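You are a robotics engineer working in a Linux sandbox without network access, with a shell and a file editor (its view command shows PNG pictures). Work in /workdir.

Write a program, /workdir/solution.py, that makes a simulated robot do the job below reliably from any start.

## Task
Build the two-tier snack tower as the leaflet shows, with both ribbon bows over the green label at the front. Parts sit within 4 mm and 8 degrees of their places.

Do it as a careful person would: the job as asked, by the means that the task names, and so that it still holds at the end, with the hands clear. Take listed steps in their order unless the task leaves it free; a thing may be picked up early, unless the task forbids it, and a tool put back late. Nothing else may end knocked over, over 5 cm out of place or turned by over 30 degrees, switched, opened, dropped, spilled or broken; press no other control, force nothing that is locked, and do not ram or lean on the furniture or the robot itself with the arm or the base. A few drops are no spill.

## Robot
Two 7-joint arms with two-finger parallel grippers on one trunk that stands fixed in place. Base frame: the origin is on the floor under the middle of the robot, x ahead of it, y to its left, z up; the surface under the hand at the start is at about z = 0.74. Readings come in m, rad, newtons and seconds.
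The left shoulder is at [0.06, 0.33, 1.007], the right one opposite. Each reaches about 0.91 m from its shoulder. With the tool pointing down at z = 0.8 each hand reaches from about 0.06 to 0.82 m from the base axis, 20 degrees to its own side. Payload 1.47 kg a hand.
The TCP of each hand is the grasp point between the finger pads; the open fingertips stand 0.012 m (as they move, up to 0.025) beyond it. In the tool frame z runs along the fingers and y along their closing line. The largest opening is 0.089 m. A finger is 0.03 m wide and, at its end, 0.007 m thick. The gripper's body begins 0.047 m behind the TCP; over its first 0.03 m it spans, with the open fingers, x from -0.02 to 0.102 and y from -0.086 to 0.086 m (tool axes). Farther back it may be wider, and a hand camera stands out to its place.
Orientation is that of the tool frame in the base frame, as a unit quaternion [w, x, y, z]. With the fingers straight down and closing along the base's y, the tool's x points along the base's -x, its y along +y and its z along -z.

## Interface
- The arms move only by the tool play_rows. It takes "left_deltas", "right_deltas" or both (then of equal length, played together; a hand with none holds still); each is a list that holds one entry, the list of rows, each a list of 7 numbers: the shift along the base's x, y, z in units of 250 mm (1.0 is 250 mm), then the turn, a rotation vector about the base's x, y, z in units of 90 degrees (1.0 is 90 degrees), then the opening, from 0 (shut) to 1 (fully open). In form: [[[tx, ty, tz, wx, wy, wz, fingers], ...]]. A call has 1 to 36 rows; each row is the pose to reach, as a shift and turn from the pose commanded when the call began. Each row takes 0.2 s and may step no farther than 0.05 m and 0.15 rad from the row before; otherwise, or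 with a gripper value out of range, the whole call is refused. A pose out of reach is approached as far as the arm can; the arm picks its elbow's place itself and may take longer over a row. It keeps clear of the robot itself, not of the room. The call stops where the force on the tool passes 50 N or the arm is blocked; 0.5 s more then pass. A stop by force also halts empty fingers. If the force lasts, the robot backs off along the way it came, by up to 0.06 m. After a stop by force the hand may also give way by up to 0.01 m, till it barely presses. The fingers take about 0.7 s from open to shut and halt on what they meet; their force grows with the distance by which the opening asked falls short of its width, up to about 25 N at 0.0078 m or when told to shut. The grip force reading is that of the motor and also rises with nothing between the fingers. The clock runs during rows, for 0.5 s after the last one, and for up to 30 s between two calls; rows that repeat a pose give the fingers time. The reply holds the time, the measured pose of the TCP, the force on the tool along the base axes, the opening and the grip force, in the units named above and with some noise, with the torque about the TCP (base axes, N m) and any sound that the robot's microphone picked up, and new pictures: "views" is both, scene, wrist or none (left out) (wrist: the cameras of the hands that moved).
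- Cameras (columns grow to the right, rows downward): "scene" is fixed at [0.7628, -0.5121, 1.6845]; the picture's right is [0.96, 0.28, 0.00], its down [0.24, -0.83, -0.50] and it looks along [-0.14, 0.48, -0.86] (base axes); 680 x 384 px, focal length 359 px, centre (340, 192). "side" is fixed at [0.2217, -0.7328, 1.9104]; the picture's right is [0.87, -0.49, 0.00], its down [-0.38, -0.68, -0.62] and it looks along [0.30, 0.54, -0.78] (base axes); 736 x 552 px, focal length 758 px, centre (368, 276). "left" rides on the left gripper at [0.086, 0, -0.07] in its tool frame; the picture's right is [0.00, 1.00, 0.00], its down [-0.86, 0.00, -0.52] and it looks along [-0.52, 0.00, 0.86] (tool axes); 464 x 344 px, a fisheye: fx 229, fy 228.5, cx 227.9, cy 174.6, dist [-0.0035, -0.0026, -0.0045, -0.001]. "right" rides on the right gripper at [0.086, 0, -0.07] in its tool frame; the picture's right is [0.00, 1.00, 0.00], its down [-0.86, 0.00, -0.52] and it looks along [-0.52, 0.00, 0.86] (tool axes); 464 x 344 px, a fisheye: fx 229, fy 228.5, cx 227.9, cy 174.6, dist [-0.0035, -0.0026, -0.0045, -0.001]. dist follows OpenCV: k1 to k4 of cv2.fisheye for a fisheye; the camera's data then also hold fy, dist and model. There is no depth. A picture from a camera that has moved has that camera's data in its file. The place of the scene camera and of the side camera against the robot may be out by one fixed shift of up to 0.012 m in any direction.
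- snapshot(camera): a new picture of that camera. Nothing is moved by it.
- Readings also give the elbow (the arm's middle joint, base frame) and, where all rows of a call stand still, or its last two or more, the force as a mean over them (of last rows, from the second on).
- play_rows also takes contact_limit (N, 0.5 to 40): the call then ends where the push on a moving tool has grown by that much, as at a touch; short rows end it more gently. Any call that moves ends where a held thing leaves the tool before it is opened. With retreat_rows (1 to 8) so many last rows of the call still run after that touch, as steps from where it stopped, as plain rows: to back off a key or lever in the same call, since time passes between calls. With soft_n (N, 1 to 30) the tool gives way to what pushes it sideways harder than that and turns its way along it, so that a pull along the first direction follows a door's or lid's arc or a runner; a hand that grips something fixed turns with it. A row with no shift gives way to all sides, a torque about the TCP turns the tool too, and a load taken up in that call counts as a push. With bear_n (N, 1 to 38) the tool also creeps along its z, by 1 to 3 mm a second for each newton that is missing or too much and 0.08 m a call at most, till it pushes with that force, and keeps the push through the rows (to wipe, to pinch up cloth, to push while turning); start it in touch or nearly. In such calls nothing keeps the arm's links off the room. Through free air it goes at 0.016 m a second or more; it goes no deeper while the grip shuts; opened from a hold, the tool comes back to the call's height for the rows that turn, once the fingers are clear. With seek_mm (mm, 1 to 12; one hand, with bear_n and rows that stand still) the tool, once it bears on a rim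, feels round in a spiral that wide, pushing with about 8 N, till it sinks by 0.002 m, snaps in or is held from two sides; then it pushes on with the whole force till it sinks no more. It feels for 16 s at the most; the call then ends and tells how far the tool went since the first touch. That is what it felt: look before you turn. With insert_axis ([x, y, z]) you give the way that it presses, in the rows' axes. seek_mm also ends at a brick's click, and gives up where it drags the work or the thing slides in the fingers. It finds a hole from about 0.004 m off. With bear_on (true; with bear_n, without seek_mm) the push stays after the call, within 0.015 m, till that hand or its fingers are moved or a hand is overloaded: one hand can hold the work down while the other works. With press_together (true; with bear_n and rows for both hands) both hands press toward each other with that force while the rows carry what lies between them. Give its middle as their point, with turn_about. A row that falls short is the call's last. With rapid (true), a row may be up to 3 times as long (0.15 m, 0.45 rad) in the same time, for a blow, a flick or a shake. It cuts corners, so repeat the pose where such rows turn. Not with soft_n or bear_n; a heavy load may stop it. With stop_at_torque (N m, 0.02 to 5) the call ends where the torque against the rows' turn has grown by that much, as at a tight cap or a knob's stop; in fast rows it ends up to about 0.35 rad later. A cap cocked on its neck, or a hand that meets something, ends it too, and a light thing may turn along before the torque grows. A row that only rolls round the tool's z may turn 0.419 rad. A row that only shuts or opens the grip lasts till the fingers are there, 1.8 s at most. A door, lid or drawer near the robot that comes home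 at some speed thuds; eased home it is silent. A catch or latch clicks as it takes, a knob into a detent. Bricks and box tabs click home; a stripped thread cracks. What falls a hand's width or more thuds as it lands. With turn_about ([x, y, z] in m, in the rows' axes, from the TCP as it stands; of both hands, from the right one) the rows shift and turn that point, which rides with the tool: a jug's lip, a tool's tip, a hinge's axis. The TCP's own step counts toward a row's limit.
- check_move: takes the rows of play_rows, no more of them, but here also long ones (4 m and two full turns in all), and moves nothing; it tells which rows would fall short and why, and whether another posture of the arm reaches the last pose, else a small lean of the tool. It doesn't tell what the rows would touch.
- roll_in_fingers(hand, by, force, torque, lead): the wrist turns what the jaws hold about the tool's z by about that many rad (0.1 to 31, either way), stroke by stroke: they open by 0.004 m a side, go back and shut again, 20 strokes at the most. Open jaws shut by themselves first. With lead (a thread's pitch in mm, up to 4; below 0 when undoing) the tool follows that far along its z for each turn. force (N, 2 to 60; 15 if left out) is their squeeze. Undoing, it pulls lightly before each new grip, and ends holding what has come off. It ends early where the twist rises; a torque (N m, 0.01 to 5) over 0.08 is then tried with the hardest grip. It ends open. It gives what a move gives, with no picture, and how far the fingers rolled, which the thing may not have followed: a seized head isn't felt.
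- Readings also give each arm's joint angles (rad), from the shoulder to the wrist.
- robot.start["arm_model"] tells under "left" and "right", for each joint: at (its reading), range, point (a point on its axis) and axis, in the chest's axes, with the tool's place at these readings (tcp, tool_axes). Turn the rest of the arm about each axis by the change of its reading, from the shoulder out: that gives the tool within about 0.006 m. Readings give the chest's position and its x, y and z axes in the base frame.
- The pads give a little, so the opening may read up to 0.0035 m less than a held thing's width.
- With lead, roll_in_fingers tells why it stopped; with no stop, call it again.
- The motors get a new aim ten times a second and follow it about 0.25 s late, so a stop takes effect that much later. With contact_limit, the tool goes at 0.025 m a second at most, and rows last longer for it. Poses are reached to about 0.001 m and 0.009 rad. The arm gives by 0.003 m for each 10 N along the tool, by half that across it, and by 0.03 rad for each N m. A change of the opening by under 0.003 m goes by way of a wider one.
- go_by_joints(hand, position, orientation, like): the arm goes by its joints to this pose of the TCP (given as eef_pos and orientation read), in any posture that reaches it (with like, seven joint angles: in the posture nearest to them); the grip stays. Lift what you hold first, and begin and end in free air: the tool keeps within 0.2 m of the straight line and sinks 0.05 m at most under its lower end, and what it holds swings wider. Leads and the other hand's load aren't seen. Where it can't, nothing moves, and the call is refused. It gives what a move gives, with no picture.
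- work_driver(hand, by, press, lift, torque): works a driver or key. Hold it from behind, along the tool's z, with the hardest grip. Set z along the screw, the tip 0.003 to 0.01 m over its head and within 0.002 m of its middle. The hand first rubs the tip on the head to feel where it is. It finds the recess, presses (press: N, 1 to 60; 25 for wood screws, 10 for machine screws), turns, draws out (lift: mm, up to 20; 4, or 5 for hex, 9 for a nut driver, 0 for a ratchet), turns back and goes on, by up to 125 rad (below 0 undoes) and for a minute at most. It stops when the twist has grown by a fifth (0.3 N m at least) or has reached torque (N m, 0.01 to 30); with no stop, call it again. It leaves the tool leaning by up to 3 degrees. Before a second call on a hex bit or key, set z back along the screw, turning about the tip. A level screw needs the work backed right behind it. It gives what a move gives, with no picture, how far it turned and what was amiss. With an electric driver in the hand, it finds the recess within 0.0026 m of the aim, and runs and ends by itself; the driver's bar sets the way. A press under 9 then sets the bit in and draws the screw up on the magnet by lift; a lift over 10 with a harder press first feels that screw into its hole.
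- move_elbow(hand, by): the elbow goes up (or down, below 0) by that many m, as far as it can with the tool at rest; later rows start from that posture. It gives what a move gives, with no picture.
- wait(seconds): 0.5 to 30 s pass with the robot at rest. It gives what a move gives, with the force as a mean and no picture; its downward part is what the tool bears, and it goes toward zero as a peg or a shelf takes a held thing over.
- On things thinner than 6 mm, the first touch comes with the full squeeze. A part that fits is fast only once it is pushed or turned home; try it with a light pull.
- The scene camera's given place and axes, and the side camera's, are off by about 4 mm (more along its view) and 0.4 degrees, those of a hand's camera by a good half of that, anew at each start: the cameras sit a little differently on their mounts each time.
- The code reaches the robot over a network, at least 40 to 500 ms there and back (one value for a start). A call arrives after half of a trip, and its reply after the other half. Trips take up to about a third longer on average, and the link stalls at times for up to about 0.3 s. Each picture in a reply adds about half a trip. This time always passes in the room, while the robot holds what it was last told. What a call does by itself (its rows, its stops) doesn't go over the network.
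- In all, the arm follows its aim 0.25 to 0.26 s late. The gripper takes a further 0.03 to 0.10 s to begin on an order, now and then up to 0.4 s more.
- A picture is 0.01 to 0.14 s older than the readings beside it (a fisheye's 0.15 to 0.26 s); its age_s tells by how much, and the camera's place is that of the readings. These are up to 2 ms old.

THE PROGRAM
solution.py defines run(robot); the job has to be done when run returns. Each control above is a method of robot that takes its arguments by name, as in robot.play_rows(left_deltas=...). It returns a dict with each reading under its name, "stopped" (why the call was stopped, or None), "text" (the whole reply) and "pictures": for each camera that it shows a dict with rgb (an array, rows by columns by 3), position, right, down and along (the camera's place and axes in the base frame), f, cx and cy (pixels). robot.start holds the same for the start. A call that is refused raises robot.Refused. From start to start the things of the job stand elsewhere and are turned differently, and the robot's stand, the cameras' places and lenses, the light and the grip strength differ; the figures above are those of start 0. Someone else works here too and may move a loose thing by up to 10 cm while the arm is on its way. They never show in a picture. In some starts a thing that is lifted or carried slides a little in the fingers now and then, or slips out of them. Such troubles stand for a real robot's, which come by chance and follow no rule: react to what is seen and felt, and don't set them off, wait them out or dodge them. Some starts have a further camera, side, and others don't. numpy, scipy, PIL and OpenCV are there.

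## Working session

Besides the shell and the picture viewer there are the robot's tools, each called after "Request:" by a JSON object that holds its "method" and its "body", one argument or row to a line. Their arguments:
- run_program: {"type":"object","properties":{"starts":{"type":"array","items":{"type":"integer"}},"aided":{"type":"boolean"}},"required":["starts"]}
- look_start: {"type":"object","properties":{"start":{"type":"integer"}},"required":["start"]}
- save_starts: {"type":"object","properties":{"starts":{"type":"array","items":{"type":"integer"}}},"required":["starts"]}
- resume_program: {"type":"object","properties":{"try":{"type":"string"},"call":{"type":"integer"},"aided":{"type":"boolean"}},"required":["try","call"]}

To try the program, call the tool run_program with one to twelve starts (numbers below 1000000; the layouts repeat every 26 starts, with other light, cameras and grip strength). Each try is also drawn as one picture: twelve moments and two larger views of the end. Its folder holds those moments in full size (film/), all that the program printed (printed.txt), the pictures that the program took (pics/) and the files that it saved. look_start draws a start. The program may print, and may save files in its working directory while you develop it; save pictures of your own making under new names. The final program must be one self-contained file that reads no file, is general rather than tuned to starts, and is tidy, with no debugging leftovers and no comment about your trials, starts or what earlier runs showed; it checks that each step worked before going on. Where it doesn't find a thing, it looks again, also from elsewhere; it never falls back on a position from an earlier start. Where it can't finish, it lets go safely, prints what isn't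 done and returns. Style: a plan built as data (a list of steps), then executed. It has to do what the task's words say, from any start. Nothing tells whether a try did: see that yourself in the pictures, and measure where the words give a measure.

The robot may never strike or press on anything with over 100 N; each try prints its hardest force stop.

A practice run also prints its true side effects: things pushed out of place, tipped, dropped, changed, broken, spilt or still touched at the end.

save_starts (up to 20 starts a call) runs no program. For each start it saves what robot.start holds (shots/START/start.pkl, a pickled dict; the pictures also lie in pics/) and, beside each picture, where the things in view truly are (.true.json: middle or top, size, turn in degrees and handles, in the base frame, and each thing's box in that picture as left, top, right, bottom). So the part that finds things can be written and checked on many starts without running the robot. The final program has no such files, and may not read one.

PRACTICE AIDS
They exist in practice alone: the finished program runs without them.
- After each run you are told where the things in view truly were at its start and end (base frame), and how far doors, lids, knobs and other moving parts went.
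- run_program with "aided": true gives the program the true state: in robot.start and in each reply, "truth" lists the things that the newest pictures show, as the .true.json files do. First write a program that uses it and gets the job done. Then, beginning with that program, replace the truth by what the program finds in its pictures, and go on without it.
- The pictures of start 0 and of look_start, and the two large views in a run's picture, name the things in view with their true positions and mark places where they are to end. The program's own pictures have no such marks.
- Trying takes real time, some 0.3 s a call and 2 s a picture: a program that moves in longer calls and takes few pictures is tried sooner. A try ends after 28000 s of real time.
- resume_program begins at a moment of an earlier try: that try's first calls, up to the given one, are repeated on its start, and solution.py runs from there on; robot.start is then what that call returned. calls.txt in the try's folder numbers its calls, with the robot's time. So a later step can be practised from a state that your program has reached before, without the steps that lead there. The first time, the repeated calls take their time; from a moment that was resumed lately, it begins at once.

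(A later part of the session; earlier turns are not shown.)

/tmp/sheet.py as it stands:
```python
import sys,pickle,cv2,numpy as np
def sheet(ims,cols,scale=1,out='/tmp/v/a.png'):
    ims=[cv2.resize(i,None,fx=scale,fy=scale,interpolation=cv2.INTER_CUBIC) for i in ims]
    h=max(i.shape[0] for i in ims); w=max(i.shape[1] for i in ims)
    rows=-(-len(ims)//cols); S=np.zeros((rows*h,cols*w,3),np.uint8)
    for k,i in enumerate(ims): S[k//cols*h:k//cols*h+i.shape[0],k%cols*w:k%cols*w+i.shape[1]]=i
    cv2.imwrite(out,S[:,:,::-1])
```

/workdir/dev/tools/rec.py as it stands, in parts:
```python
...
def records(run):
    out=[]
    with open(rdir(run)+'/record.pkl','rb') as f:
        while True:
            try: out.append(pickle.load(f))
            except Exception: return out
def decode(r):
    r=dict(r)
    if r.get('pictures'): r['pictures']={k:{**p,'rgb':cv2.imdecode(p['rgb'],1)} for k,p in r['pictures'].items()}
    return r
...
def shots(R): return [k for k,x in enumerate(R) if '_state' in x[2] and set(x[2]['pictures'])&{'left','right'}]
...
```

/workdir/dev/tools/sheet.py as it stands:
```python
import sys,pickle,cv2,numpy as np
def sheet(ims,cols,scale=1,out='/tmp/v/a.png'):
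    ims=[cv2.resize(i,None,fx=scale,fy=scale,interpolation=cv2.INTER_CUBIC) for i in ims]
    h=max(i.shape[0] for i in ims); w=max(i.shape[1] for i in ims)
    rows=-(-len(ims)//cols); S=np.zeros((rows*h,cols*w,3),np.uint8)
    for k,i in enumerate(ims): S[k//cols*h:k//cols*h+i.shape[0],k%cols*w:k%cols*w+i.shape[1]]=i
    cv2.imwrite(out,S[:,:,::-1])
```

```bash
cd /workdir/dev; cat p0_debug.py p7_hand.py; cat tools/rec.py tools/ed.py
```

```text
import pickle as _pk, time as _tm
SABOTAGE=[]
def note(*a):
    import numpy as np
    f=lambda x: np.array2string(x,precision=(4 if np.abs(x).max()<1.2 and x.size==3 and abs(x[2])>.5 else 2) if np.abs(x).max()>.05 else 4,suppress_small=True,separator=' ') if isinstance(x,np.ndarray) and x.ndim else (f'{float(x):.3g}' if isinstance(x,(float,np.floating,np.ndarray)) else str(x))
    _print(f'[{Recorder.count}]',*map(f,a),flush=True,file=Recorder.log)
_print=print
def print(*a,**k):
    _print(*a,**k)
    if Recorder.log: note(*a)
class Recorder:
    log=None; count=0; builder=None; enabled=True; truths=[]
    def __init__(s,robot):
        if Recorder.enabled: Recorder.log=open('notes.txt','w')
        s.robot=robot; s.start=robot.start; s.Refused=robot.Refused; s.f=open('record.pkl','wb') if Recorder.enabled else None; s.save('start',{},robot.start)
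    def save(s,name,args,r):
        import cv2
        if not s.f: return
        r=dict(r)
        b=Recorder.builder
        if r.get('truth') and r.get('pictures'): Recorder.truths.append(r['truth'])
        if b and r.get('pictures'):
            r['_state']=dict(mat=b.scene.mat,things=[(t.shape.name,t.frame,t.step and PLAN.index(t.step)-1) for t in b.scene.things],
                hands={h.side:(h.camera.mount,h.held and (h.held.shape.name,h.held.frame)) for h in b.hands})
        if r.get('pictures'): r['pictures']={k:{**p,'rgb':cv2.imencode('.png',p['rgb'])[1]} for k,p in r['pictures'].items()}
        _pk.dump((name,args,r),s.f); s.f.flush()
    def sabotage(s,args):
        import numpy as np
        if 'victims' not in s.__dict__:
            s.rng=np.random.default_rng(int(s.start['pictures']['scene']['rgb'].astype(int).sum())); s.busy=False
            s.victims=[{x.name:x for x in STOCK}[n] for n in s.rng.choice(SABOTAGE,3,replace=False)]; s.judged=[]; note('VICTIMS',[v.name for v in s.victims])
        b=Recorder.builder; h=[h for h in b.hands if h.side==args['hand']][0]
        if s.busy or not h.held or h.held.shape not in s.victims or any(h.held is x for x in s.judged): return None
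        if np.linalg.norm((np.array(args['position'])-b.scene.one(BASE).middle)[:2])>.14: return None
        s.judged.append(h.held)
        if h.held.shape in BOXES[1:] and s.rng.random()<.55: return None
        s.victims.remove(h.held.shape); s.busy=True
        like=np.array(args['like']); back=s.rng.choice([0,0.01,.025,.05,.09])
        J=np.linspace(like,h.joints,60); T=h.arm.forward(J)[0]; i=int(np.argmax(np.linalg.norm(T[:,:3,3]-T[0,:3,3],axis=1)>=back))
        try: s.go_by_joints(hand=h.side,position=T[i,:3,3].tolist(),orientation=np.roll(Rotation.from_matrix(T[i,:3,:3]).as_quat(),1).tolist(),like=J[i].tolist())
        except s.Refused: s.busy=False; return None
        note('DROP',h.held.shape.name,back,apply(T[i]@h.held.frame,h.held.shape.middle))
        s.play_rows(**{h.side+'_deltas':[[[0]*6+[min(1,(h.width+.025)/.089)]]*3]}); r=s.play_rows(**{h.side+'_deltas':[[[0]*7]*3]}); s.busy=False
        return {**r,'stopped':'the held thing left the tool'}
    def __getattr__(s,name):
        def call(**args):
            if SABOTAGE and name=='go_by_joints' and (r:=s.sabotage(args)): return r
            Recorder.count+=1
            try: r=getattr(s.robot,name)(**args)
            except s.Refused as e:
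                s.save(name,args,{'refused':str(e)}); raise
            s.save(name,args,r)
            for l in str(r.get('text','')).split('\n'):
                if 'sound' in l.lower() or 'thud' in l: note('SOUND',l[:100])
            return r
        return call
def audit(b):
    if Recorder.truths:
        seen={(t['name'],round(t['centre'][0],2),round(t['centre'][1],2)):t for tr in Recorder.truths[-3:] for t in tr}
        note('TRUTH',len(seen),[(k,t['tilt']) for k,t in seen.items() if t['tilt']>2])
    note('cpu',_tm.process_time(),'clock',b.link.state['clock'])
# ---------------------------------------------------------------- moving a hand

HIGHEST_WAY = 1.3


class Link:
    """The robot with its newest readings."""

    def __init__(self, robot):
        self.robot, self.state = robot, robot.start

    def call(self, control, **arguments):
        try:
            self.state = getattr(self.robot, control)(**arguments)
        except self.robot.Refused as refusal:
            note("refused", refusal)  #dbg
            raise Blocked(f"the robot refused a move ({refusal})") from refusal
        return self.state


def between(start, end, parts):
    """The poses at these parts of the straight way from one pose to another."""
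    spin = Rotation.from_matrix(end[:3, :3] @ start[:3, :3].T).as_rotvec()
    return [pose(start[:3, 3] + part * (end[:3, 3] - start[:3, 3]), Rotation.from_rotvec(part * spin).as_matrix() @ start[:3, :3])
            for part in parts]


def line(stops, step):
    """Poses at most a step apart along straight lines through the stops, without the first."""
    out = []
    for start, end in zip(stops, stops[1:]):
        distance, angle = apart(start, end)
        count = max(1, math.ceil(distance / step), math.ceil(angle / 7.5))
        out += between(start, end, np.arange(1, count + 1) / count)
    return out


class Hand:
    """One arm with its gripper and camera.

    `held` is the thing in the fingers, with its pose in the tool's frame. `shunned` are poses that
    the arm did not get to.
    """

    def __init__(self, link, side):
        self.link, self.side = link, side
        self.arm, self.camera = Arm(link.state, side), Camera()
        self.aim, self.opening, self.held, self.shunned = self.tool, FULL_OPENING, None, []
        self.home = pose(self.arm.shoulder + (0.21, 0, 0.02)) @ POINTING_DOWN
        self.parked = np.vstack([self.solids(self.arm.solve(self.home)[0])[0], self.arm.foot])

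    def read(self, name):
        return np.array(self.link.state[f"{self.side}_{name}"])

    @property
    def tool(self):
        return pose(self.read("eef_pos"), Rotation.from_quat(np.roll(self.read("orientation"), -1)).as_matrix())

    @property
    def joints(self):
        return self.read("joint angles")

    @property
    def width(self):
        return float(self.read("gripper_width"))

    @property
    def load(self):
        return self.held.solids if self.held else NOTHING

    def solids(self, joints=None):
        """Links, gripper and load at joint angles (n, 7), or as they stand."""
        tools, links = self.arm.forward(self.joints[None] if joints is None else joints)
        return np.concatenate([links, placed(tools, [*HOUSING, *fingers(self.width), *self.load])], 1)

    def check_hold(self):
        if self.held and self.width < 0.006:
            name, self.held = self.held.shape.name, None
            raise Trouble(f"the {name} slipped out of the fingers")

    def glide(self, *targets, opening=None, step=0.03, rest=0, **options):
        """Go along straight lines through the targets; tell whether the last one was reached."""
        self.opening = self.opening if opening is None else float(np.clip(opening, 0, FULL_OPENING))
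        poses = line([self.aim, *(targets or [self.aim])], step)
        poses += poses[-1:] * rest
        for first in range(0, len(poses), 36):
            rows = [np.r_[(frame[:3, 3] - self.aim[:3, 3]) / 0.25,
                          Rotation.from_matrix(frame[:3, :3] @ self.aim[:3, :3].T).as_rotvec() / (np.pi / 2),
                          self.opening / FULL_OPENING].tolist() for frame in poses[first:first + 36]]
            reply = self.link.call("play_rows", **{f"{self.side}_deltas": [rows]}, **options)
            if not self.arrive(poses[first:first + 36][-1], reply):
                return False
        return True

    def arrive(self, target, reply):
        reached = not reply["stopped"] and apart(self.tool, target)[0] < 0.007
        if not reached: note("short", self.side, (self.tool - target)[:3, 3], str(reply["stopped"])[:90], self.read("force"))  #dbg
        if not reached and not reply["stopped"]:
            self.shunned.append(target)
        way = (target - self.aim)[:3, 3]
        part = np.clip((self.tool - self.aim)[:3, 3] @ way / (way @ way + 1e-12), 0, 1)
        (stop,) = between(self.aim, target, [1 if reached else part])
        distance, angle = apart(stop, self.tool)
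        self.aim = stop if reached or (distance < 0.003 and angle < 2) else self.tool
        self.check_hold()
        return reached

    def bear(self, shifts, **options):
        """Keep a light downward push through some shifts of the tool."""
        rows = [[*(shift / 0.25).tolist(), 0, 0, 0, self.opening / FULL_OPENING] for shift in shifts]
        self.link.call("play_rows", **{f"{self.side}_deltas": [rows]}, bear_n=5, insert_axis=[0, 0, -1], **options)
        note("bear", self.link.state["text"][:330].replace("\n", " ").split("clock")[0][:70], str(self.link.state["stopped"])[30:90], self.read("force"))  #dbg
        self.aim = self.tool
        self.check_hold()

    def seek(self):
        """Bear down on a rim and feel round for the way in."""
        self.bear(np.zeros((5, 3)), seek_mm=4)

    def rub(self, move):
        """Bear down while moving along."""
        self.bear(np.outer(np.linspace(-0.2, 1, 30).clip(0), move))

    def legs(self, start, goal):
        """Postures that part a move by the joints so that the tool does not bulge and a load does not swing far."""
        postures = np.linspace(start, goal, 11)
        tools = self.arm.forward(postures)[0]
        straight = np.array(between(tools[0], tools[-1], np.linspace(0, 1, 11)))
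        if (np.linalg.norm((tools - straight)[:, :3, 3], axis=1).max() > 0.15
                or tools[:, 2, 3].min() < straight[:, 2, 3].min() - 0.04
                or (self.held and np.linalg.norm((tools - straight)[:, 2, :3], axis=1).max() > 0.2)):
            return self.legs(start, postures[5]) + self.legs(postures[5], goal)
        return [goal]

    def swing(self, target, joints):
        """Go to a pose by the joints, or by rows where that is refused; tell whether the posture came out as asked."""
        postures = self.legs(self.joints, joints)
        for tool, posture in zip([*self.arm.forward(postures)[0][:-1], target], postures):
            orientation = np.roll(Rotation.from_matrix(tool[:3, :3]).as_quat(), 1)
            try:
                reached = self.arrive(tool, self.link.call(
                    "go_by_joints", hand=self.side, position=tool[:3, 3].tolist(),
                    orientation=orientation.tolist(), like=posture.tolist()))
            except Blocked:
                reached = self.glide(*self.arm.forward(np.linspace(self.joints, posture, 9)[1:-1])[0], tool, rest=1)
                note("by rows", reached, self.joints, posture)  #dbg
            if np.abs(self.joints - posture).max() > 0.4: note("posture", self.joints, posture)  #dbg
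            if not reached or np.abs(self.joints - posture).max() > 0.7:
                return False
        return True

    def effort(self, start, goal):
        """The cost of a move by the joints. With a load, it is high near the wrist's singularity."""
        joints = np.linspace(start, goal, 30)
        joints = joints[np.abs(joints[:, 5]) < 0.8]
        awkward = self.held and len(joints) and self.arm.agility(joints).min() < 0.03
        return np.abs(goal - start).max() + 0.5 + 4 * bool(awkward)

    def way_is_clear(self, start, goal, obstacles):
        joints = np.linspace(start, goal, 3 + int(np.abs(goal - start).max() / 0.06))
        gaps = clearance(self.solids(joints), obstacles)
        return gaps.min() >= min(0.015, gaps[0] - 0.002, gaps[-1] - 0.002)

    def vias(self, target, joints):
        """Postures to go by: over the middle of the way, near home, above both ends and with the wrist untwisted."""
        here = self.aim[:3, 3]
        middle = pose(np.r_[(here + target[:3, 3])[:2] / 2 * [0.8, 1], max(here[2], target[2, 3], 1.0) + 0.06])
        solved, more = [self.arm.solve([middle @ POINTING_DOWN, shift(0.12, 0, 0.08) @ self.home])], []
        for frame, posture in ((self.aim, self.joints), (target, joints)):
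            inward = unit(self.arm.shoulder - frame[:3, 3]) * [0.08, 0.08, 0]
            solved.append(self.arm.solve([pose(0.06 * Z) @ frame, pose(inward + 0.07 * Z) @ frame], posture))
            more.append(posture - [0, 0.3, 0, 0, 0, 0, 0])
            if self.held and posture[5] < 0.2:
                more.append(more[-1] * [1, 1, 1, 1, 0, 1, 0.5])
        postures = np.array(more + [posture for found in solved for posture, cost in zip(*found) if np.isfinite(cost)])
        return postures[self.arm.forward(postures)[0][:, 2, 3] < HIGHEST_WAY]

    def way(self, target, joints, obstacles):
        """The poses and postures along the easiest free way to a pose; none if there is no such way."""
        postures = np.array([self.joints, joints, *self.vias(target, joints)])
        stops = [self.aim, target, *self.arm.forward(postures[2:])[0]]
        routes = [list(zip((0, *via), (*via, 1)))
                  for count in range(4) for via in itertools.permutations(range(2, len(stops)), count)]
        effort = functools.cache(lambda a, b: self.effort(postures[a], postures[b]))
        clear = functools.cache(lambda a, b: self.way_is_clear(postures[a], postures[b], obstacles))
        routes.sort(key=lambda legs: sum(effort(*leg) for leg in legs))
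        legs = next((legs for legs in routes if all(clear(*leg) for leg in legs)), [])
        return [(stops[end], postures[end]) for _, end in legs]

    def travel(self, target, joints, obstacles):
        """Go to a pose through free air, if possible in the given posture."""
        if np.abs(joints - self.joints).max() < 0.03 and apart(self.aim, target)[0] < 0.001:
            return
        for _ in range(3):
            way = self.way(target, joints, obstacles)
            if all(self.swing(tool, posture) for tool, posture in way):
                break
        if np.abs(self.aim - target).max() > 0.002:
            self.shunned.append(target)
            raise Blocked(f"the {self.side} arm found no free way")

    def bearing(self, point):
        return math.degrees(math.atan2(*(point - self.arm.shoulder)[1::-1]))

    def look(self, *robot):
        """Stand still for a moment and take a picture; `robot` are further solids of the robot that it may show."""
        self.glide(views="wrist")
        gripper = placed(self.tool, HOUSING[:2] + fingers(self.width))
        return View(self.link.state["pictures"][self.side], self.camera, [*gripper, *robot])


import sys; sys.path.insert(0,'/workdir/dev')
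from env import *
import env
def rdir(run): return glob.glob(f'/workdir/runs/{run}*')[0] if not os.path.isdir(f'/workdir/runs/{run}') else f'/workdir/runs/{run}'
def records(run):
    out=[]
    with open(rdir(run)+'/record.pkl','rb') as f:
        while True:
            try: out.append(pickle.load(f))
            except Exception: return out
def decode(r):
    r=dict(r)
    if r.get('pictures'): r['pictures']={k:{**p,'rgb':cv2.imdecode(p['rgb'],1)} for k,p in r['pictures'].items()}
    return r
class Stop(BaseException): pass
class Replay:
    class Refused(Exception): pass
    def __init__(s,R,until=10**9): s.R=R; s.k=0; s.until=until; s.start=decode(R[0][2])
    def __getattr__(s,name):
        def call(**a):
            s.k+=1
            if s.k>=len(s.R) or s.k>s.until or s.R[s.k][0]!=name: raise Stop(f'{s.k} {name}')
            r=s.R[s.k][2]
            if 'refused' in r: raise s.Refused(r['refused'])
            return decode(r)
        return call
def moment(R,k,cams=None):
    "builder with the state at call k, its hand and view"
    r=decode(R[k][2]); st=r['_state']; Recorder.count=k
    class Rb: start={**decode(R[0][2]),**r}
    b=Builder(Rb); b.scene.mat=st['mat']; b.scene.things=[Thing(SHAPES[n],f,PLAN[i+1] if i else None) for n,f,i in st['things']]
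    for h in b.hands:
        m,held=st['hands'][h.side]; h.camera.mount=m; h.held=held and Thing(SHAPES[held[0]],held[1]); h.opening=h.width
    side=[x for x in r['pictures'] if x in('left','right')][0]; h=[x for x in b.hands if x.side==side][0]
    if cams is not None: h.camera.mat,h.camera.wood=cams.get(side,(h.camera.mat,h.camera.wood))
    v=View(r['pictures'][side],h.camera,[*placed(h.tool,HOUSING[:2]+fingers(h.width)),*b.other(h).solids()[0]])
    if cams is not None: cams[side]=(h.camera.mat,h.camera.wood)
    return b,h,v
def shots(R): return [k for k,x in enumerate(R) if '_state' in x[2] and set(x[2]['pictures'])&{'left','right'}]
def views_between(R,a,c,at=None):
    "views of calls a..c, with the builder and mounts of the first picture after c (or at)"
    S=shots(R); b,_,_=moment(R,at or min([x for x in S if x>c] or [S[-1]])); V=[]; cams={}
    for k in S:
        if a<=k<=c:
            _,h,v=moment(R,k,cams); v.camera=[x for x in b.hands if x.side==h.side][0].camera; v.k=k; V.append(v)
    return b,V
def overlay(b,h,v,k=2):
    items=[(t.shape,t.frame) for t in b.scene.things]+([(h.held.shape,h.tool@h.held.frame)] if h.held else [])
    im=cv2.resize(v.image,None,fx=k,fy=k,interpolation=cv2.INTER_CUBIC)
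    for i,(sh,f) in enumerate(items):
        oth=np.vstack([np.zeros((0,17))]+[placed(g,s2.solids) for j,(s2,g) in enumerate(items) if j!=i])
        e=visible_edges(sh,f,v,oth)
        if len(e):
            for q in (v.project(apply(f,e[:,:3]))+.5)*k-.5: cv2.circle(im,tuple((q*4).round().astype(int).tolist()),4,(255,0,255),-1,cv2.LINE_AA,2)
    return im
def show(run,ks,k=1.5,labels=True,cols=2):
    R=records(run); S=shots(R); ims=[]
    for c in ks:
        c=max(x for x in S if x<=c); b,h,v=moment(R,c); im=overlay(b,h,v,k); cv2.putText(im,str(c),(5,20),0,.7,(255,255,255),2); ims.append(im)
        if labels: ims.append(cv2.resize(PAL[v.labels],None,fx=k,fy=k,interpolation=cv2.INTER_NEAREST))
    sheet(ims,cols)
if __name__=='__main__':
    if sys.argv[1]=='redo':
        R=records(sys.argv[2]); os.chdir(rdir(sys.argv[2]))
        try: run(Replay(R))
        except Stop as e: print('stop',e)
    else: show(sys.argv[1],[int(a) for a in sys.argv[2:] if a!='-n'],labels='-n' not in sys.argv)
def sub(f,a,b):
    f='/workdir/dev/'+[x for x in __import__('os').listdir('/workdir/dev') if x.startswith(f) and x.endswith('.py')][0]
    s=open(f).read(); assert s.count(a)==1,(f,s.count(a),a[:80]); open(f,'w').write(s.replace(a,b))
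def cut(f,a,b,new):
    "replace from the start of a up to (not including) b"
    f='/workdir/dev/'+[x for x in __import__('os').listdir('/workdir/dev') if x.startswith(f) and x.endswith('.py')][0]
    s=open(f).read(); assert s.count(a)==1,(f,s.count(a),a[:80]); i=s.index(a); j=s.index(b,i+1) if b else len(s); open(f,'w').write(s[:i]+new+s[j:])
```

```bash
cd /workdir/dev; cat p1_geometry.py | sed -n 1,129p; sed -n 1,40p p2_robot.py; grep -n "^def \|^class \|    def " p2_robot.py p3_view.py
```

```text
"""Builds the two-tier snack tower of the leaflet.

The hand cameras find every part by fitting its shape to the pictures. PLAN lists the
leaflet's steps; each one picks a part, measures how it sits in the fingers, sets it in
its place and checks the result. Lengths are in metres, and a pose is a 4 x 4 matrix in
the robot's base frame.
"""
import collections
import contextlib
import functools
import itertools
import math
from dataclasses import dataclass, field

import cv2
import numpy as np
from scipy import ndimage
from scipy.spatial.transform import Rotation

# ---------------------------------------------------------------- poses and solids

X, Y, Z = np.eye(3)


def pose(position=(0, 0, 0), axes=np.eye(3)):
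    out = np.eye(4)
    out[:3, :3], out[:3, 3] = axes, position
    return out


def shift(x=0.0, y=0.0, z=0.0):
    return pose((x, y, z))


def turn(axis, degrees):
    return pose(axes=Rotation.from_rotvec(np.radians(degrees) * np.asarray(axis)).as_matrix())


def twist(vector):
    """The pose of a shift and a rotation vector, given as six numbers."""
    return pose(vector[:3], Rotation.from_rotvec(vector[3:]).as_matrix())


def inv(frame):
    return np.linalg.inv(frame)


def apply(frame, points):
    return np.asarray(points) @ frame[:3, :3].T + frame[:3, 3]


def unit(vector):
    return vector / (np.linalg.norm(vector, axis=-1, keepdims=True) + 1e-12)


def heading(frame):
    return math.degrees(math.atan2(frame[1, 0], frame[0, 0]))


def wrap(degrees, period=360):
    return (degrees + period / 2) % period - period / 2


def apart(a, b):
    """Distance and angle in degrees between two poses."""
    cosine = (np.trace(a[:3, :3].T @ b[:3, :3]) - 1) / 2
    return np.linalg.norm(a[:3, 3] - b[:3, 3]), math.degrees(math.acos(np.clip(cosine, -1, 1)))


def solid(frame, half, disc=0.0, ball=0.0):
    """A box swept by a disc (about its z) and a ball, as a row of 17 numbers."""
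    return np.r_[frame[:3, 3], frame[:3, :3].ravel(), half, disc, ball]


def block(xs, ys, zs):
    spans = np.array([xs, ys, zs], float)
    return solid(pose(spans.mean(1)), np.abs(spans[:, 1] - spans[:, 0]) / 2)


def drum(radius, bottom, top):
    return solid(shift(z=(bottom + top) / 2), (0, 0, (top - bottom) / 2), disc=radius)


def rods(a, b, radius):
    """Capsules from the points a to the points b."""
    z = unit(b - a)
    x = unit(np.cross(z, [0.36, 0.48, 0.8]))
    out = np.zeros(a.shape[:-1] + (17,))
    out[..., :3] = (a + b) / 2
    out[..., 3:12] = np.stack([x, np.cross(z, x), z], -1).reshape(a.shape[:-1] + (9,))
    out[..., 14], out[..., 16] = np.linalg.norm(b - a, axis=-1) / 2, radius
    return out


def placed(frames, solids):
    """Solids (k, 17) carried to each of the frames (..., 4, 4)."""
    solids, frames = np.asarray(solids), np.asarray(frames)
    axes = frames[..., None, :3, :3]
    out = np.broadcast_to(solids, frames.shape[:-2] + solids.shape).copy()
    out[..., :3] = (axes @ solids[:, :3, None])[..., 0] + frames[..., None, :3, 3]
    out[..., 3:12] = (axes @ solids[:, 3:12].reshape(-1, 3, 3)).reshape(out.shape[:-1] + (9,))
    return out


def extent(solids, directions):
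    """How far each solid reaches from its middle along each of its directions."""
    local = directions @ solids[:, 3:12].reshape(-1, 3, 3)
    return ((np.abs(local) * solids[:, None, 12:15]).sum(-1) + solids[:, None, 16]
            + solids[:, None, 15] * np.hypot(local[..., 0], local[..., 1]))


def clearance(moving, fixed, cap=0.03):
    """For each group of solids (n, k, 17), a lower bound of its gap to the fixed ones."""
    out = np.full(len(moving), cap)
    if not len(fixed) or not moving.size:
        return out
    flat, fixed = moving.reshape(-1, 17), np.asarray(fixed)
    reach = extent(flat, np.eye(3)[None])[:, None] + extent(fixed, np.eye(3)[None]) + cap
    i, j = np.nonzero((np.abs(flat[:, None, :3] - fixed[:, :3]) < reach).all(-1))
    a, b = flat[i], fixed[j]
    line = b[:, None, :3] - a[:, None, :3]
    ax, bx = (s[:, 3:12].reshape(-1, 3, 3).swapaxes(1, 2) for s in (a, b))
    crossed = np.cross(ax[:, :, None], bx[:, None]).reshape(-1, 9, 3)
    directions = unit(np.concatenate([ax, bx, crossed, line, line * [1, 1, 0]], 1) + 1e-7 * X)
    gaps = np.abs((directions * line).sum(-1)) - extent(a, directions) - extent(b, directions)
    np.minimum.at(out, i // moving.shape[1], gaps.max(1))
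    return out


# ---------------------------------------------------------------- the robot's shape

FULL_OPENING = 0.089
FINGER_HALF = 0.016
UPPER_ARM = np.array([0.0525, 0.0, 0.293])
FOREARM = np.array([-0.0775, 0.0, 0.3425])
WRIST = np.array([-0.076, 0.0, 0.2468])
POINTING_DOWN = turn(X, 180)
LENS = pose((0.0862, 0, -0.0708), np.array([[0, 1, 0], [-0.8556, 0, -0.5176], [-0.5176, 0, 0.8556]]).T)
POLE = solid(shift(-0.05, 0, 1.3), (0, 0, 0.6), disc=0.05)
HOUSING = [
    block((-0.031, 0.031), (-0.053, 0.053), (-0.090, -0.045)),
    block((-0.039, 0.039), (-0.053, 0.053), (-0.185, -0.090)),
    block((-0.060, -0.030), (-0.018, 0.018), (-0.120, -0.077)),
    block((0.070, 0.112), (-0.014, 0.014), (-0.100, -0.063)),
    block((0.035, 0.080), (-0.008, 0.008), (-0.125, -0.085)),
]


def fingertip(opening):
    """How far the fingertips stand beyond the TCP."""
    return float(np.interp(opening, [0, 0.03, 0.053, 0.07, FULL_OPENING], [0.024, 0.0245, 0.022, 0.018, 0.012]))


def fingers(opening, shut=None):
    """The solids that the fingers sweep between two openings."""
    shut = opening if shut is None else shut
    tip, back = fingertip(shut), fingertip(opening)
    bands = [(0.007, tip, back - 0.014), (0.013, tip - 0.014, back - 0.042),
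             (0.028, tip - 0.042, back - 0.058), (0.045, tip - 0.058, back - 0.095)]
    return [block((-FINGER_HALF, FINGER_HALF), (side * shut / 2, side * (opening / 2 + thick)), (low, high))
            for side in (-1, 1) for thick, low, high in bands]


def about(axis, angles):
    """Rotation matrices about the y (1) or z (2) axis."""
    i, j = ((2, 0), (0, 1))[axis - 1]
    out = np.zeros(np.shape(angles) + (3, 3))
    out[..., axis, axis] = 1
    out[..., i, i] = out[..., j, j] = np.cos(angles)
p2_robot.py:20:def fingertip(opening):
p2_robot.py:25:def fingers(opening, shut=None):
p2_robot.py:35:def about(axis, angles):
p2_robot.py:45:class Arm:
p2_robot.py:48:    def __init__(self, start, side):
p2_robot.py:55:    def forward(self, joints):
p2_robot.py:72:    def agility(self, joints):
p2_robot.py:78:    def postures(self, tools, last):
p2_robot.py:118:    def solve(self, tools, near=None):
p3_view.py:6:def disc(size):
p3_view.py:10:def tidy(mask, close, open_):
p3_view.py:16:def tones(image, blur):
p3_view.py:23:class Camera:
p3_view.py:29:    def label(self, image):
p3_view.py:61:class View:
p3_view.py:64:    def __init__(self, picture, camera, robot=()):
p3_view.py:76:    def eye(self):
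p3_view.py:79:    def pixels(self, x, y, z):
p3_view.py:90:    def project(self, points, eye=None):
p3_view.py:94:    def rays(self, columns, rows):
p3_view.py:101:    def outline(self, solids, margin=1):
p3_view.py:116:def evidence(labels, colours):
p3_view.py:124:def hidden(points, eye, solids, margin):
p3_view.py:143:def sample(image, columns, rows, outside=0, method=cv2.INTER_LINEAR):
```

```bash
cd /workdir/dev; for s in 52:374 54:287 69:344 59:486 53:307 64:365 72:428 73:282; do r=${s%:*}; k=${s#*:}; echo "== $r"; awk -v k=$k -F'[][]' '$2>=k-3 && $2<=k+40' ../runs/021_start$r/notes.txt | cut -c1-150 | head -9; done; cat env.py; sed -n 61,147p p3_view.py
```

```text
== 52
[374] follow base [-0.25 -0.6   0.  ] 1.11 0.638 229
[374] missing ['large hoop']
[396] follow base [0.01 0.12 0.  ] 0.374 0.74 473
[396] missing ['large hoop']
== 54
[287] follow base [ 0.06 -0.84  0.  ] 0.0565 0.663 190
[287] missing ['large hoop']
[309] follow base [0.64 0.14 0.  ] 0.373 0.741 522
[309] missing ['large hoop']
== 69
[344] follow base [-0.37 -0.09  0.  ] 0.0381 0.785 205
[344] missing ['large hoop']
[366] follow base [0.77 0.32 0.  ] 0.206 0.843 547
[366] missing ['large hoop']
== 59
[486] follow upper tier [0.43 0.09 0.15] 0.15 0.672 131
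[486] missing ['small hoop']
[508] follow upper tier [0.58 0.23 0.11] 0.0694 0.694 412
[508] missing ['small hoop']
== 53
[307] follow base [ 0.58 -0.11  0.  ] 0.0228 0.617 81
[307] missing ['upper tier']
[330] follow base [ 0.94 -0.67  0.  ] 0.0264 0.784 320
[330] missing ['upper tier']
== 64
[365] follow base [-0.52  0.97  0.  ] 0.769 0.793 111
[365] missing ['upper tier']
[388] follow base [ 0.92 -1.38  0.  ] 0.258 0.814 322
[388] missing ['upper tier']
== 72
[428] follow base [ 0.65 -0.12  0.  ] 0.629 0.869 130
[428] missing ['upper tier']
[450] follow base [-0.24 -0.4   0.  ] 0.572 0.9 341
[450] missing ['upper tier']
== 73
[282] follow base [0.33 0.89 0.  ] 0.213 0.759 162
[282] missing ['upper tier']
[305] follow base [ 0.4 -1.3  0. ] 0.306 0.649 356
[305] missing ['upper tier']
import glob,pickle,sys,os,json
_src=''.join(open(f).read() for f in sorted(glob.glob('/workdir/dev/p[0-9]*_*.py')))
open('/tmp/_all.py','w').write(_src)
exec(compile(_src,'/tmp/_all.py','exec'))
np.set_printoptions(precision=4,suppress=True,linewidth=160)
sys.path.insert(0,'/workdir/dev/tools')
def start_of(s): return pickle.load(open(f'/workdir/shots/{s}/start.pkl','rb'))
def truth_of(s):
    out={}
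    for f in sorted(glob.glob(f'/workdir/shots/{s%26}/pics/*.true.json')):
        for t in json.load(open(f))['things']: out[(t['name'],*np.round(t['centre'],2))]=t
    return list(out.values())
SETS={4:'007_start4',22:'007_start22',3:'008_start3',5:'008_start5',9:'008_start9',13:'008_start13',14:'008_start14',16:'008_start16',23:'008_start23'}
def raw_views(s): return pickle.load(open(f'/workdir/runs/{SETS[s]}/views.pkl','rb'))
def room_of(s):
    h=[t for t in truth_of(s) if 'hoop' in t['name']][0]['centre']
    return np.array([round(h[0]/.05-11.6)*.05+.62,round((h[1]+.04)/.05)*.05+.29,0])
def P(p): return {k:(np.array(v) if k in('position','right','down','along') else v) for k,v in p.items()}
from sheet import sheet
def tool_of(st,h): return pose(st[f'{h}_eef_pos'],Rotation.from_quat(np.roll(st[f'{h}_orientation'],-1)).as_matrix())
def views_of(s):
    cams={'left':Camera(),'right':Camera()}; out=[]
    for tag,h,p,st in raw_views(s):
        v=View(p,cams[h],placed(tool_of(st,h),HOUSING[:2]+fingers(st[f'{h}_gripper_width']))); v.tag,v.side=tag,h; out.append(v)
    return out
def draw(v,items,k=3,crop=None,others=()):
    im=cv2.resize(v.image,None,fx=k,fy=k,interpolation=cv2.INTER_CUBIC); P_=[]
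    for sh,f in items:
        e=visible_edges(sh,f,v,others)
        if not len(e): continue
        p=(v.project(apply(f,e[:,:3]))+.5)*k-.5; P_.append(p)
        for q in p: cv2.circle(im,tuple((q*4).round().astype(int).tolist()),4,(255,0,255),-1,cv2.LINE_AA,2)
    if crop and P_:
        c=(np.vstack(P_).min(0)+np.vstack(P_).max(0))/2; im=cv2.getRectSubPix(im,(crop,crop),(float(c[0]),float(c[1])))
    return im
def resid(shape,F,v,others=(),reach=2.5):
    e=visible_edges(shape,F,v,others)
    if not len(e): return e,np.zeros(0),np.zeros(0),np.zeros(0)
    w=moved(F,e); p=v.project(w[:,:3]); n=unit(v.project(w[:,:3]+.001*w[:,3:6])-p)[:,::-1]*[1,-1]
    out=np.where((np.abs(e[:,5])>.9)[:,None],unit(w[:,6:9]+w[:,9:12]),np.cross(w[:,3:6],F[:3,2])); g=((v.project(w[:,:3]+.001*out)-p)*n).sum(1)
    m,s=find_edges(v,p,n,reach,shape.colours,1-e[:,12]); return e,m*np.sign(g),np.abs(g),s
def calibrate(s,V):
    b=[t for t in truth_of(s) if 'base' in t['name']][0]
    F=shift(*b['centre'][:2],MAT_TOP)@turn(Z,b['yaw']+90); out={}
    for h in('left','right'):
        vs=[v for v in V if v.side==h]
        f=fit(BASE,F,vs,reach=7,mount_spread=[.003]*3+[.005]*3); out[h]=fit(BASE,f.frame,vs,reach=3,mount_spread=[.003]*3+[.005]*3).frame
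    return out
KIND={'pan':GREEN_PACK,'cho':BROWN_PACK,'tof':TOFFEE,'car':COLUMN}
def true_frame(t):
    sh=KIND[t['name'][:3]]; thick,wide,tall=sh.size; c=np.array(t['centre']); F=pose(c)@turn(Z,t['yaw']+90)
    if t['tilt']>5:
        h=t['foot_top_z'][1]-t['foot_top_z'][0]
        if abs(h-wide)<.002 and wide!=thick: F=pose(c)@turn(Z,t['yaw'])@turn(X,90)
        else: F=F@turn(Y,t['tilt'])
    return sh,F@shift(z=-tall/2)
PAL=np.array([(150,110,70),(60,90,200),(170,170,170),(255,255,255),(255,140,0),(90,30,10),(255,230,0),(0,200,0),(255,0,0),(30,30,30),(0,0,60)],np.uint8)
def crop(im,c,w,k): return cv2.resize(cv2.getRectSubPix(im,(w,w),(float(c[0]),float(c[1]))),None,fx=k,fy=k,interpolation=cv2.INTER_NEAREST if im.max()==255 and len(np.unique(im))<30 else cv2.INTER_CUBIC)
def near_views(V,p,n):
    ok=[v for v in V if sample(v.labels,*v.project(np.array([p])).T,UNSEEN,cv2.INTER_NEAREST)[0,0]!=UNSEEN and (p-v.eye[:3,3])@v.eye[:3,2]>0]
    return sorted(ok,key=lambda v:np.linalg.norm(v.eye[:3,3]-p))[:n]
def closeups(V,p,items,n=3,w=100,k=3):
    out=[]
    for v in near_views(V,np.array(p),n):
        c=v.project(np.array([p]))[0]; big=draw(v,items,k)
        out.append(np.vstack([cv2.getRectSubPix(big,(w*k,w*k),(float(c[0]*k+1),float(c[1]*k+1))),crop(PAL[v.labels],c.round(),w,k)]))
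    return out
SHAPES={s.name:s for s in [*STOCK,LEAFLET,STAND]}
def true_frames(s,V):
    out=[]
    for t in truth_of(s):
        if t['name'][:3] not in KIND: continue
        sh=KIND[t['name'][:3]]; thick,wide,tall=sh.size; c=np.array(t['centre']); h=t['foot_top_z'][1]-t['foot_top_z'][0]
        if t['tilt']<5: C=[pose(c)@turn(Z,t['yaw']+90)]
        else:
            edge=abs(h-wide)<.002 and wide!=thick
            C=[pose(c)@turn(Z,a)@(turn(X,90) if edge else turn(Y,t['tilt'])) for a in (np.arange(0,360,3) if edge else (t['yaw']+90,t['yaw']-90))]
        C=np.array([f@shift(z=-tall/2) for f in C])
        out.append((sh,C[coverage(sh.patches,C,V,[evidence(v.labels,sh.colours) for v in V])[0].argmax()]))
    return out
class View:
    """One picture with the colour of each pixel. In `labels`, those before the robot's own solids count as unseen."""

    def __init__(self, picture, camera, robot=()):
        self.camera = camera
        axes = np.array([picture["right"], picture["down"], picture["along"]]).T
        self.given = pose(picture["position"], Rotation.from_matrix(axes).as_matrix())
        self.focal = picture["f"], picture.get("fy", picture["f"])
        self.centre = picture["cx"], picture["cy"]
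        self.bend = picture.get("dist") if picture.get("model") == "fisheye" else None
        self.image = np.ascontiguousarray(picture["rgb"])
        self.colours, self.robot = camera.label(self.image.astype(np.float32)), robot
        self.labels = np.where(self.outline(robot), UNSEEN, self.colours)

    @property
    def eye(self):
        return self.given @ self.camera.mount

    def pixels(self, x, y, z):
        """Columns and rows of points in the camera's axes."""
        if self.bend is None:
            scale = 1 / np.maximum(z, 1e-3)
        else:
            radius = np.sqrt(x * x + y * y) + 1e-9
            angle = np.arctan2(radius, z)
            k, square = self.bend, np.minimum(angle * angle, 2)
            scale = angle * (1 + square * (k[0] + square * (k[1] + square * (k[2] + square * k[3])))) / radius
        return self.centre[0] + self.focal[0] * x * scale, self.centre[1] + self.focal[1] * y * scale

    def project(self, points, eye=None):
        local = apply(inv(self.eye if eye is None else eye), points)
        return np.stack(self.pixels(*np.moveaxis(local, -1, 0)), -1)

    def rays(self, columns, rows):
        """Rough directions of pixels in the base frame."""
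        x, y = (columns - self.centre[0]) / self.focal[0], (rows - self.centre[1]) / self.focal[1]
        angle = np.hypot(x, y) + 1e-9
        z = np.ones_like(x) if self.bend is None else angle / np.tan(angle)
        return unit(np.stack([x, y, z], -1)) @ self.eye[:3, :3].T

    def outline(self, solids, margin=1):
        """The pixels that show these solids."""
        mask = np.zeros_like(self.colours)
        ring = np.array([(math.cos(a), math.sin(a), 0) for a in np.arange(32) * np.pi / 16])
        square = ring / np.abs(ring).max(1, keepdims=True)
        for row in solids:
            loop = square * row[12:15] + ring * (row[15] + row[16])
            points = np.vstack([loop + Z * (row[14] + row[16]) * height for height in (-1, -0.5, 0, 0.5, 1)])
            points = points @ row[3:12].reshape(3, 3).T + row[:3]
            points = points[unit(points - self.eye[:3, 3]) @ self.eye[:3, 2] > 0.1]
            if len(points) > 2:
                cv2.fillConvexPoly(mask, cv2.convexHull(self.project(points).round().astype(np.int32)), 1)
        return cv2.dilate(mask, disc(2 * margin + 1)) > 0


def evidence(labels, colours):
    """Per pixel: 1 for the colours, -1 for bare background, about 0 where something else may hide it."""
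    table = np.full(UNSEEN + 1, -0.2, np.float32)
    table[[WOOD, BLUE, PAPER]], table[[VAGUE, UNSEEN]] = -1, 0
    table[list(colours)] = 1
    return cv2.GaussianBlur(table[labels], (0, 0), 1.5)


def hidden(points, eye, solids, margin):
    """Which points lie behind one of the solids, grown by the margin, as seen from the eye."""
    if not len(solids):
        return np.zeros(len(points), bool)
    solids = np.asarray(solids)
    axes = solids[:, 3:12].reshape(-1, 3, 3)
    start = (points - solids[:, None, :3]) @ axes
    way = (eye - points) @ axes + 1e-9
    half = solids[:, None, 12:15] + solids[:, None, 15:16] * [1, 1, 0] + margin
    a, b = (-half - start) / way, (half - start) / way
    radius = np.where(solids[:, 15:16] > 0, half[..., 0], 9.0)
    flat = (way[..., :2] ** 2).sum(-1)
    middle = -(start * way)[..., :2].sum(-1) / flat
    chord = np.sqrt(np.clip(middle ** 2 - ((start[..., :2] ** 2).sum(-1) - radius ** 2) / flat, 0, None))
    enter = np.maximum(np.minimum(a, b).max(-1), np.maximum(middle - chord, 0))
    leave = np.minimum(np.maximum(a, b).min(-1), np.minimum(middle + chord, 1))
    return (enter < leave).any(0)


def sample(image, columns, rows, outside=0, method=cv2.INTER_LINEAR):
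    columns, rows = (np.atleast_2d(np.asarray(v, np.float32)) for v in (columns, rows))
    return cv2.remap(image, columns, rows, method, borderValue=outside)
```

```bash
cd /workdir/dev; cat tools/sheet.py; cat > tools/t1.py <<'E'
from rec import *
ims=[]
for s,k in ((52,374),(54,287),(69,344),(59,486)):
    R=records(f'021_start{s}'); S=[x for x in shots(R) if x<=k][-3:]
    for c in S:
        im=decode(R[c][2])['pictures']; im=[v for kk,v in im.items() if kk in('left','right')][0]['rgb'].copy(); cv2.putText(im,f'{s}:{c}',(5,20),0,.7,(255,255,255),2); ims.append(im)
sheet(ims,3)
E
python3 tools/t1.py
```

```text
import sys,pickle,cv2,numpy as np
def sheet(ims,cols,scale=1,out='/tmp/v/a.png'):
    ims=[cv2.resize(i,None,fx=scale,fy=scale,interpolation=cv2.INTER_CUBIC) for i in ims]
    h=max(i.shape[0] for i in ims); w=max(i.shape[1] for i in ims)
    rows=-(-len(ims)//cols); S=np.zeros((rows*h,cols*w,3),np.uint8)
    for k,i in enumerate(ims): S[k//cols*h:k//cols*h+i.shape[0],k%cols*w:k%cols*w+i.shape[1]]=i
    cv2.imwrite(out,S[:,:,::-1])
```

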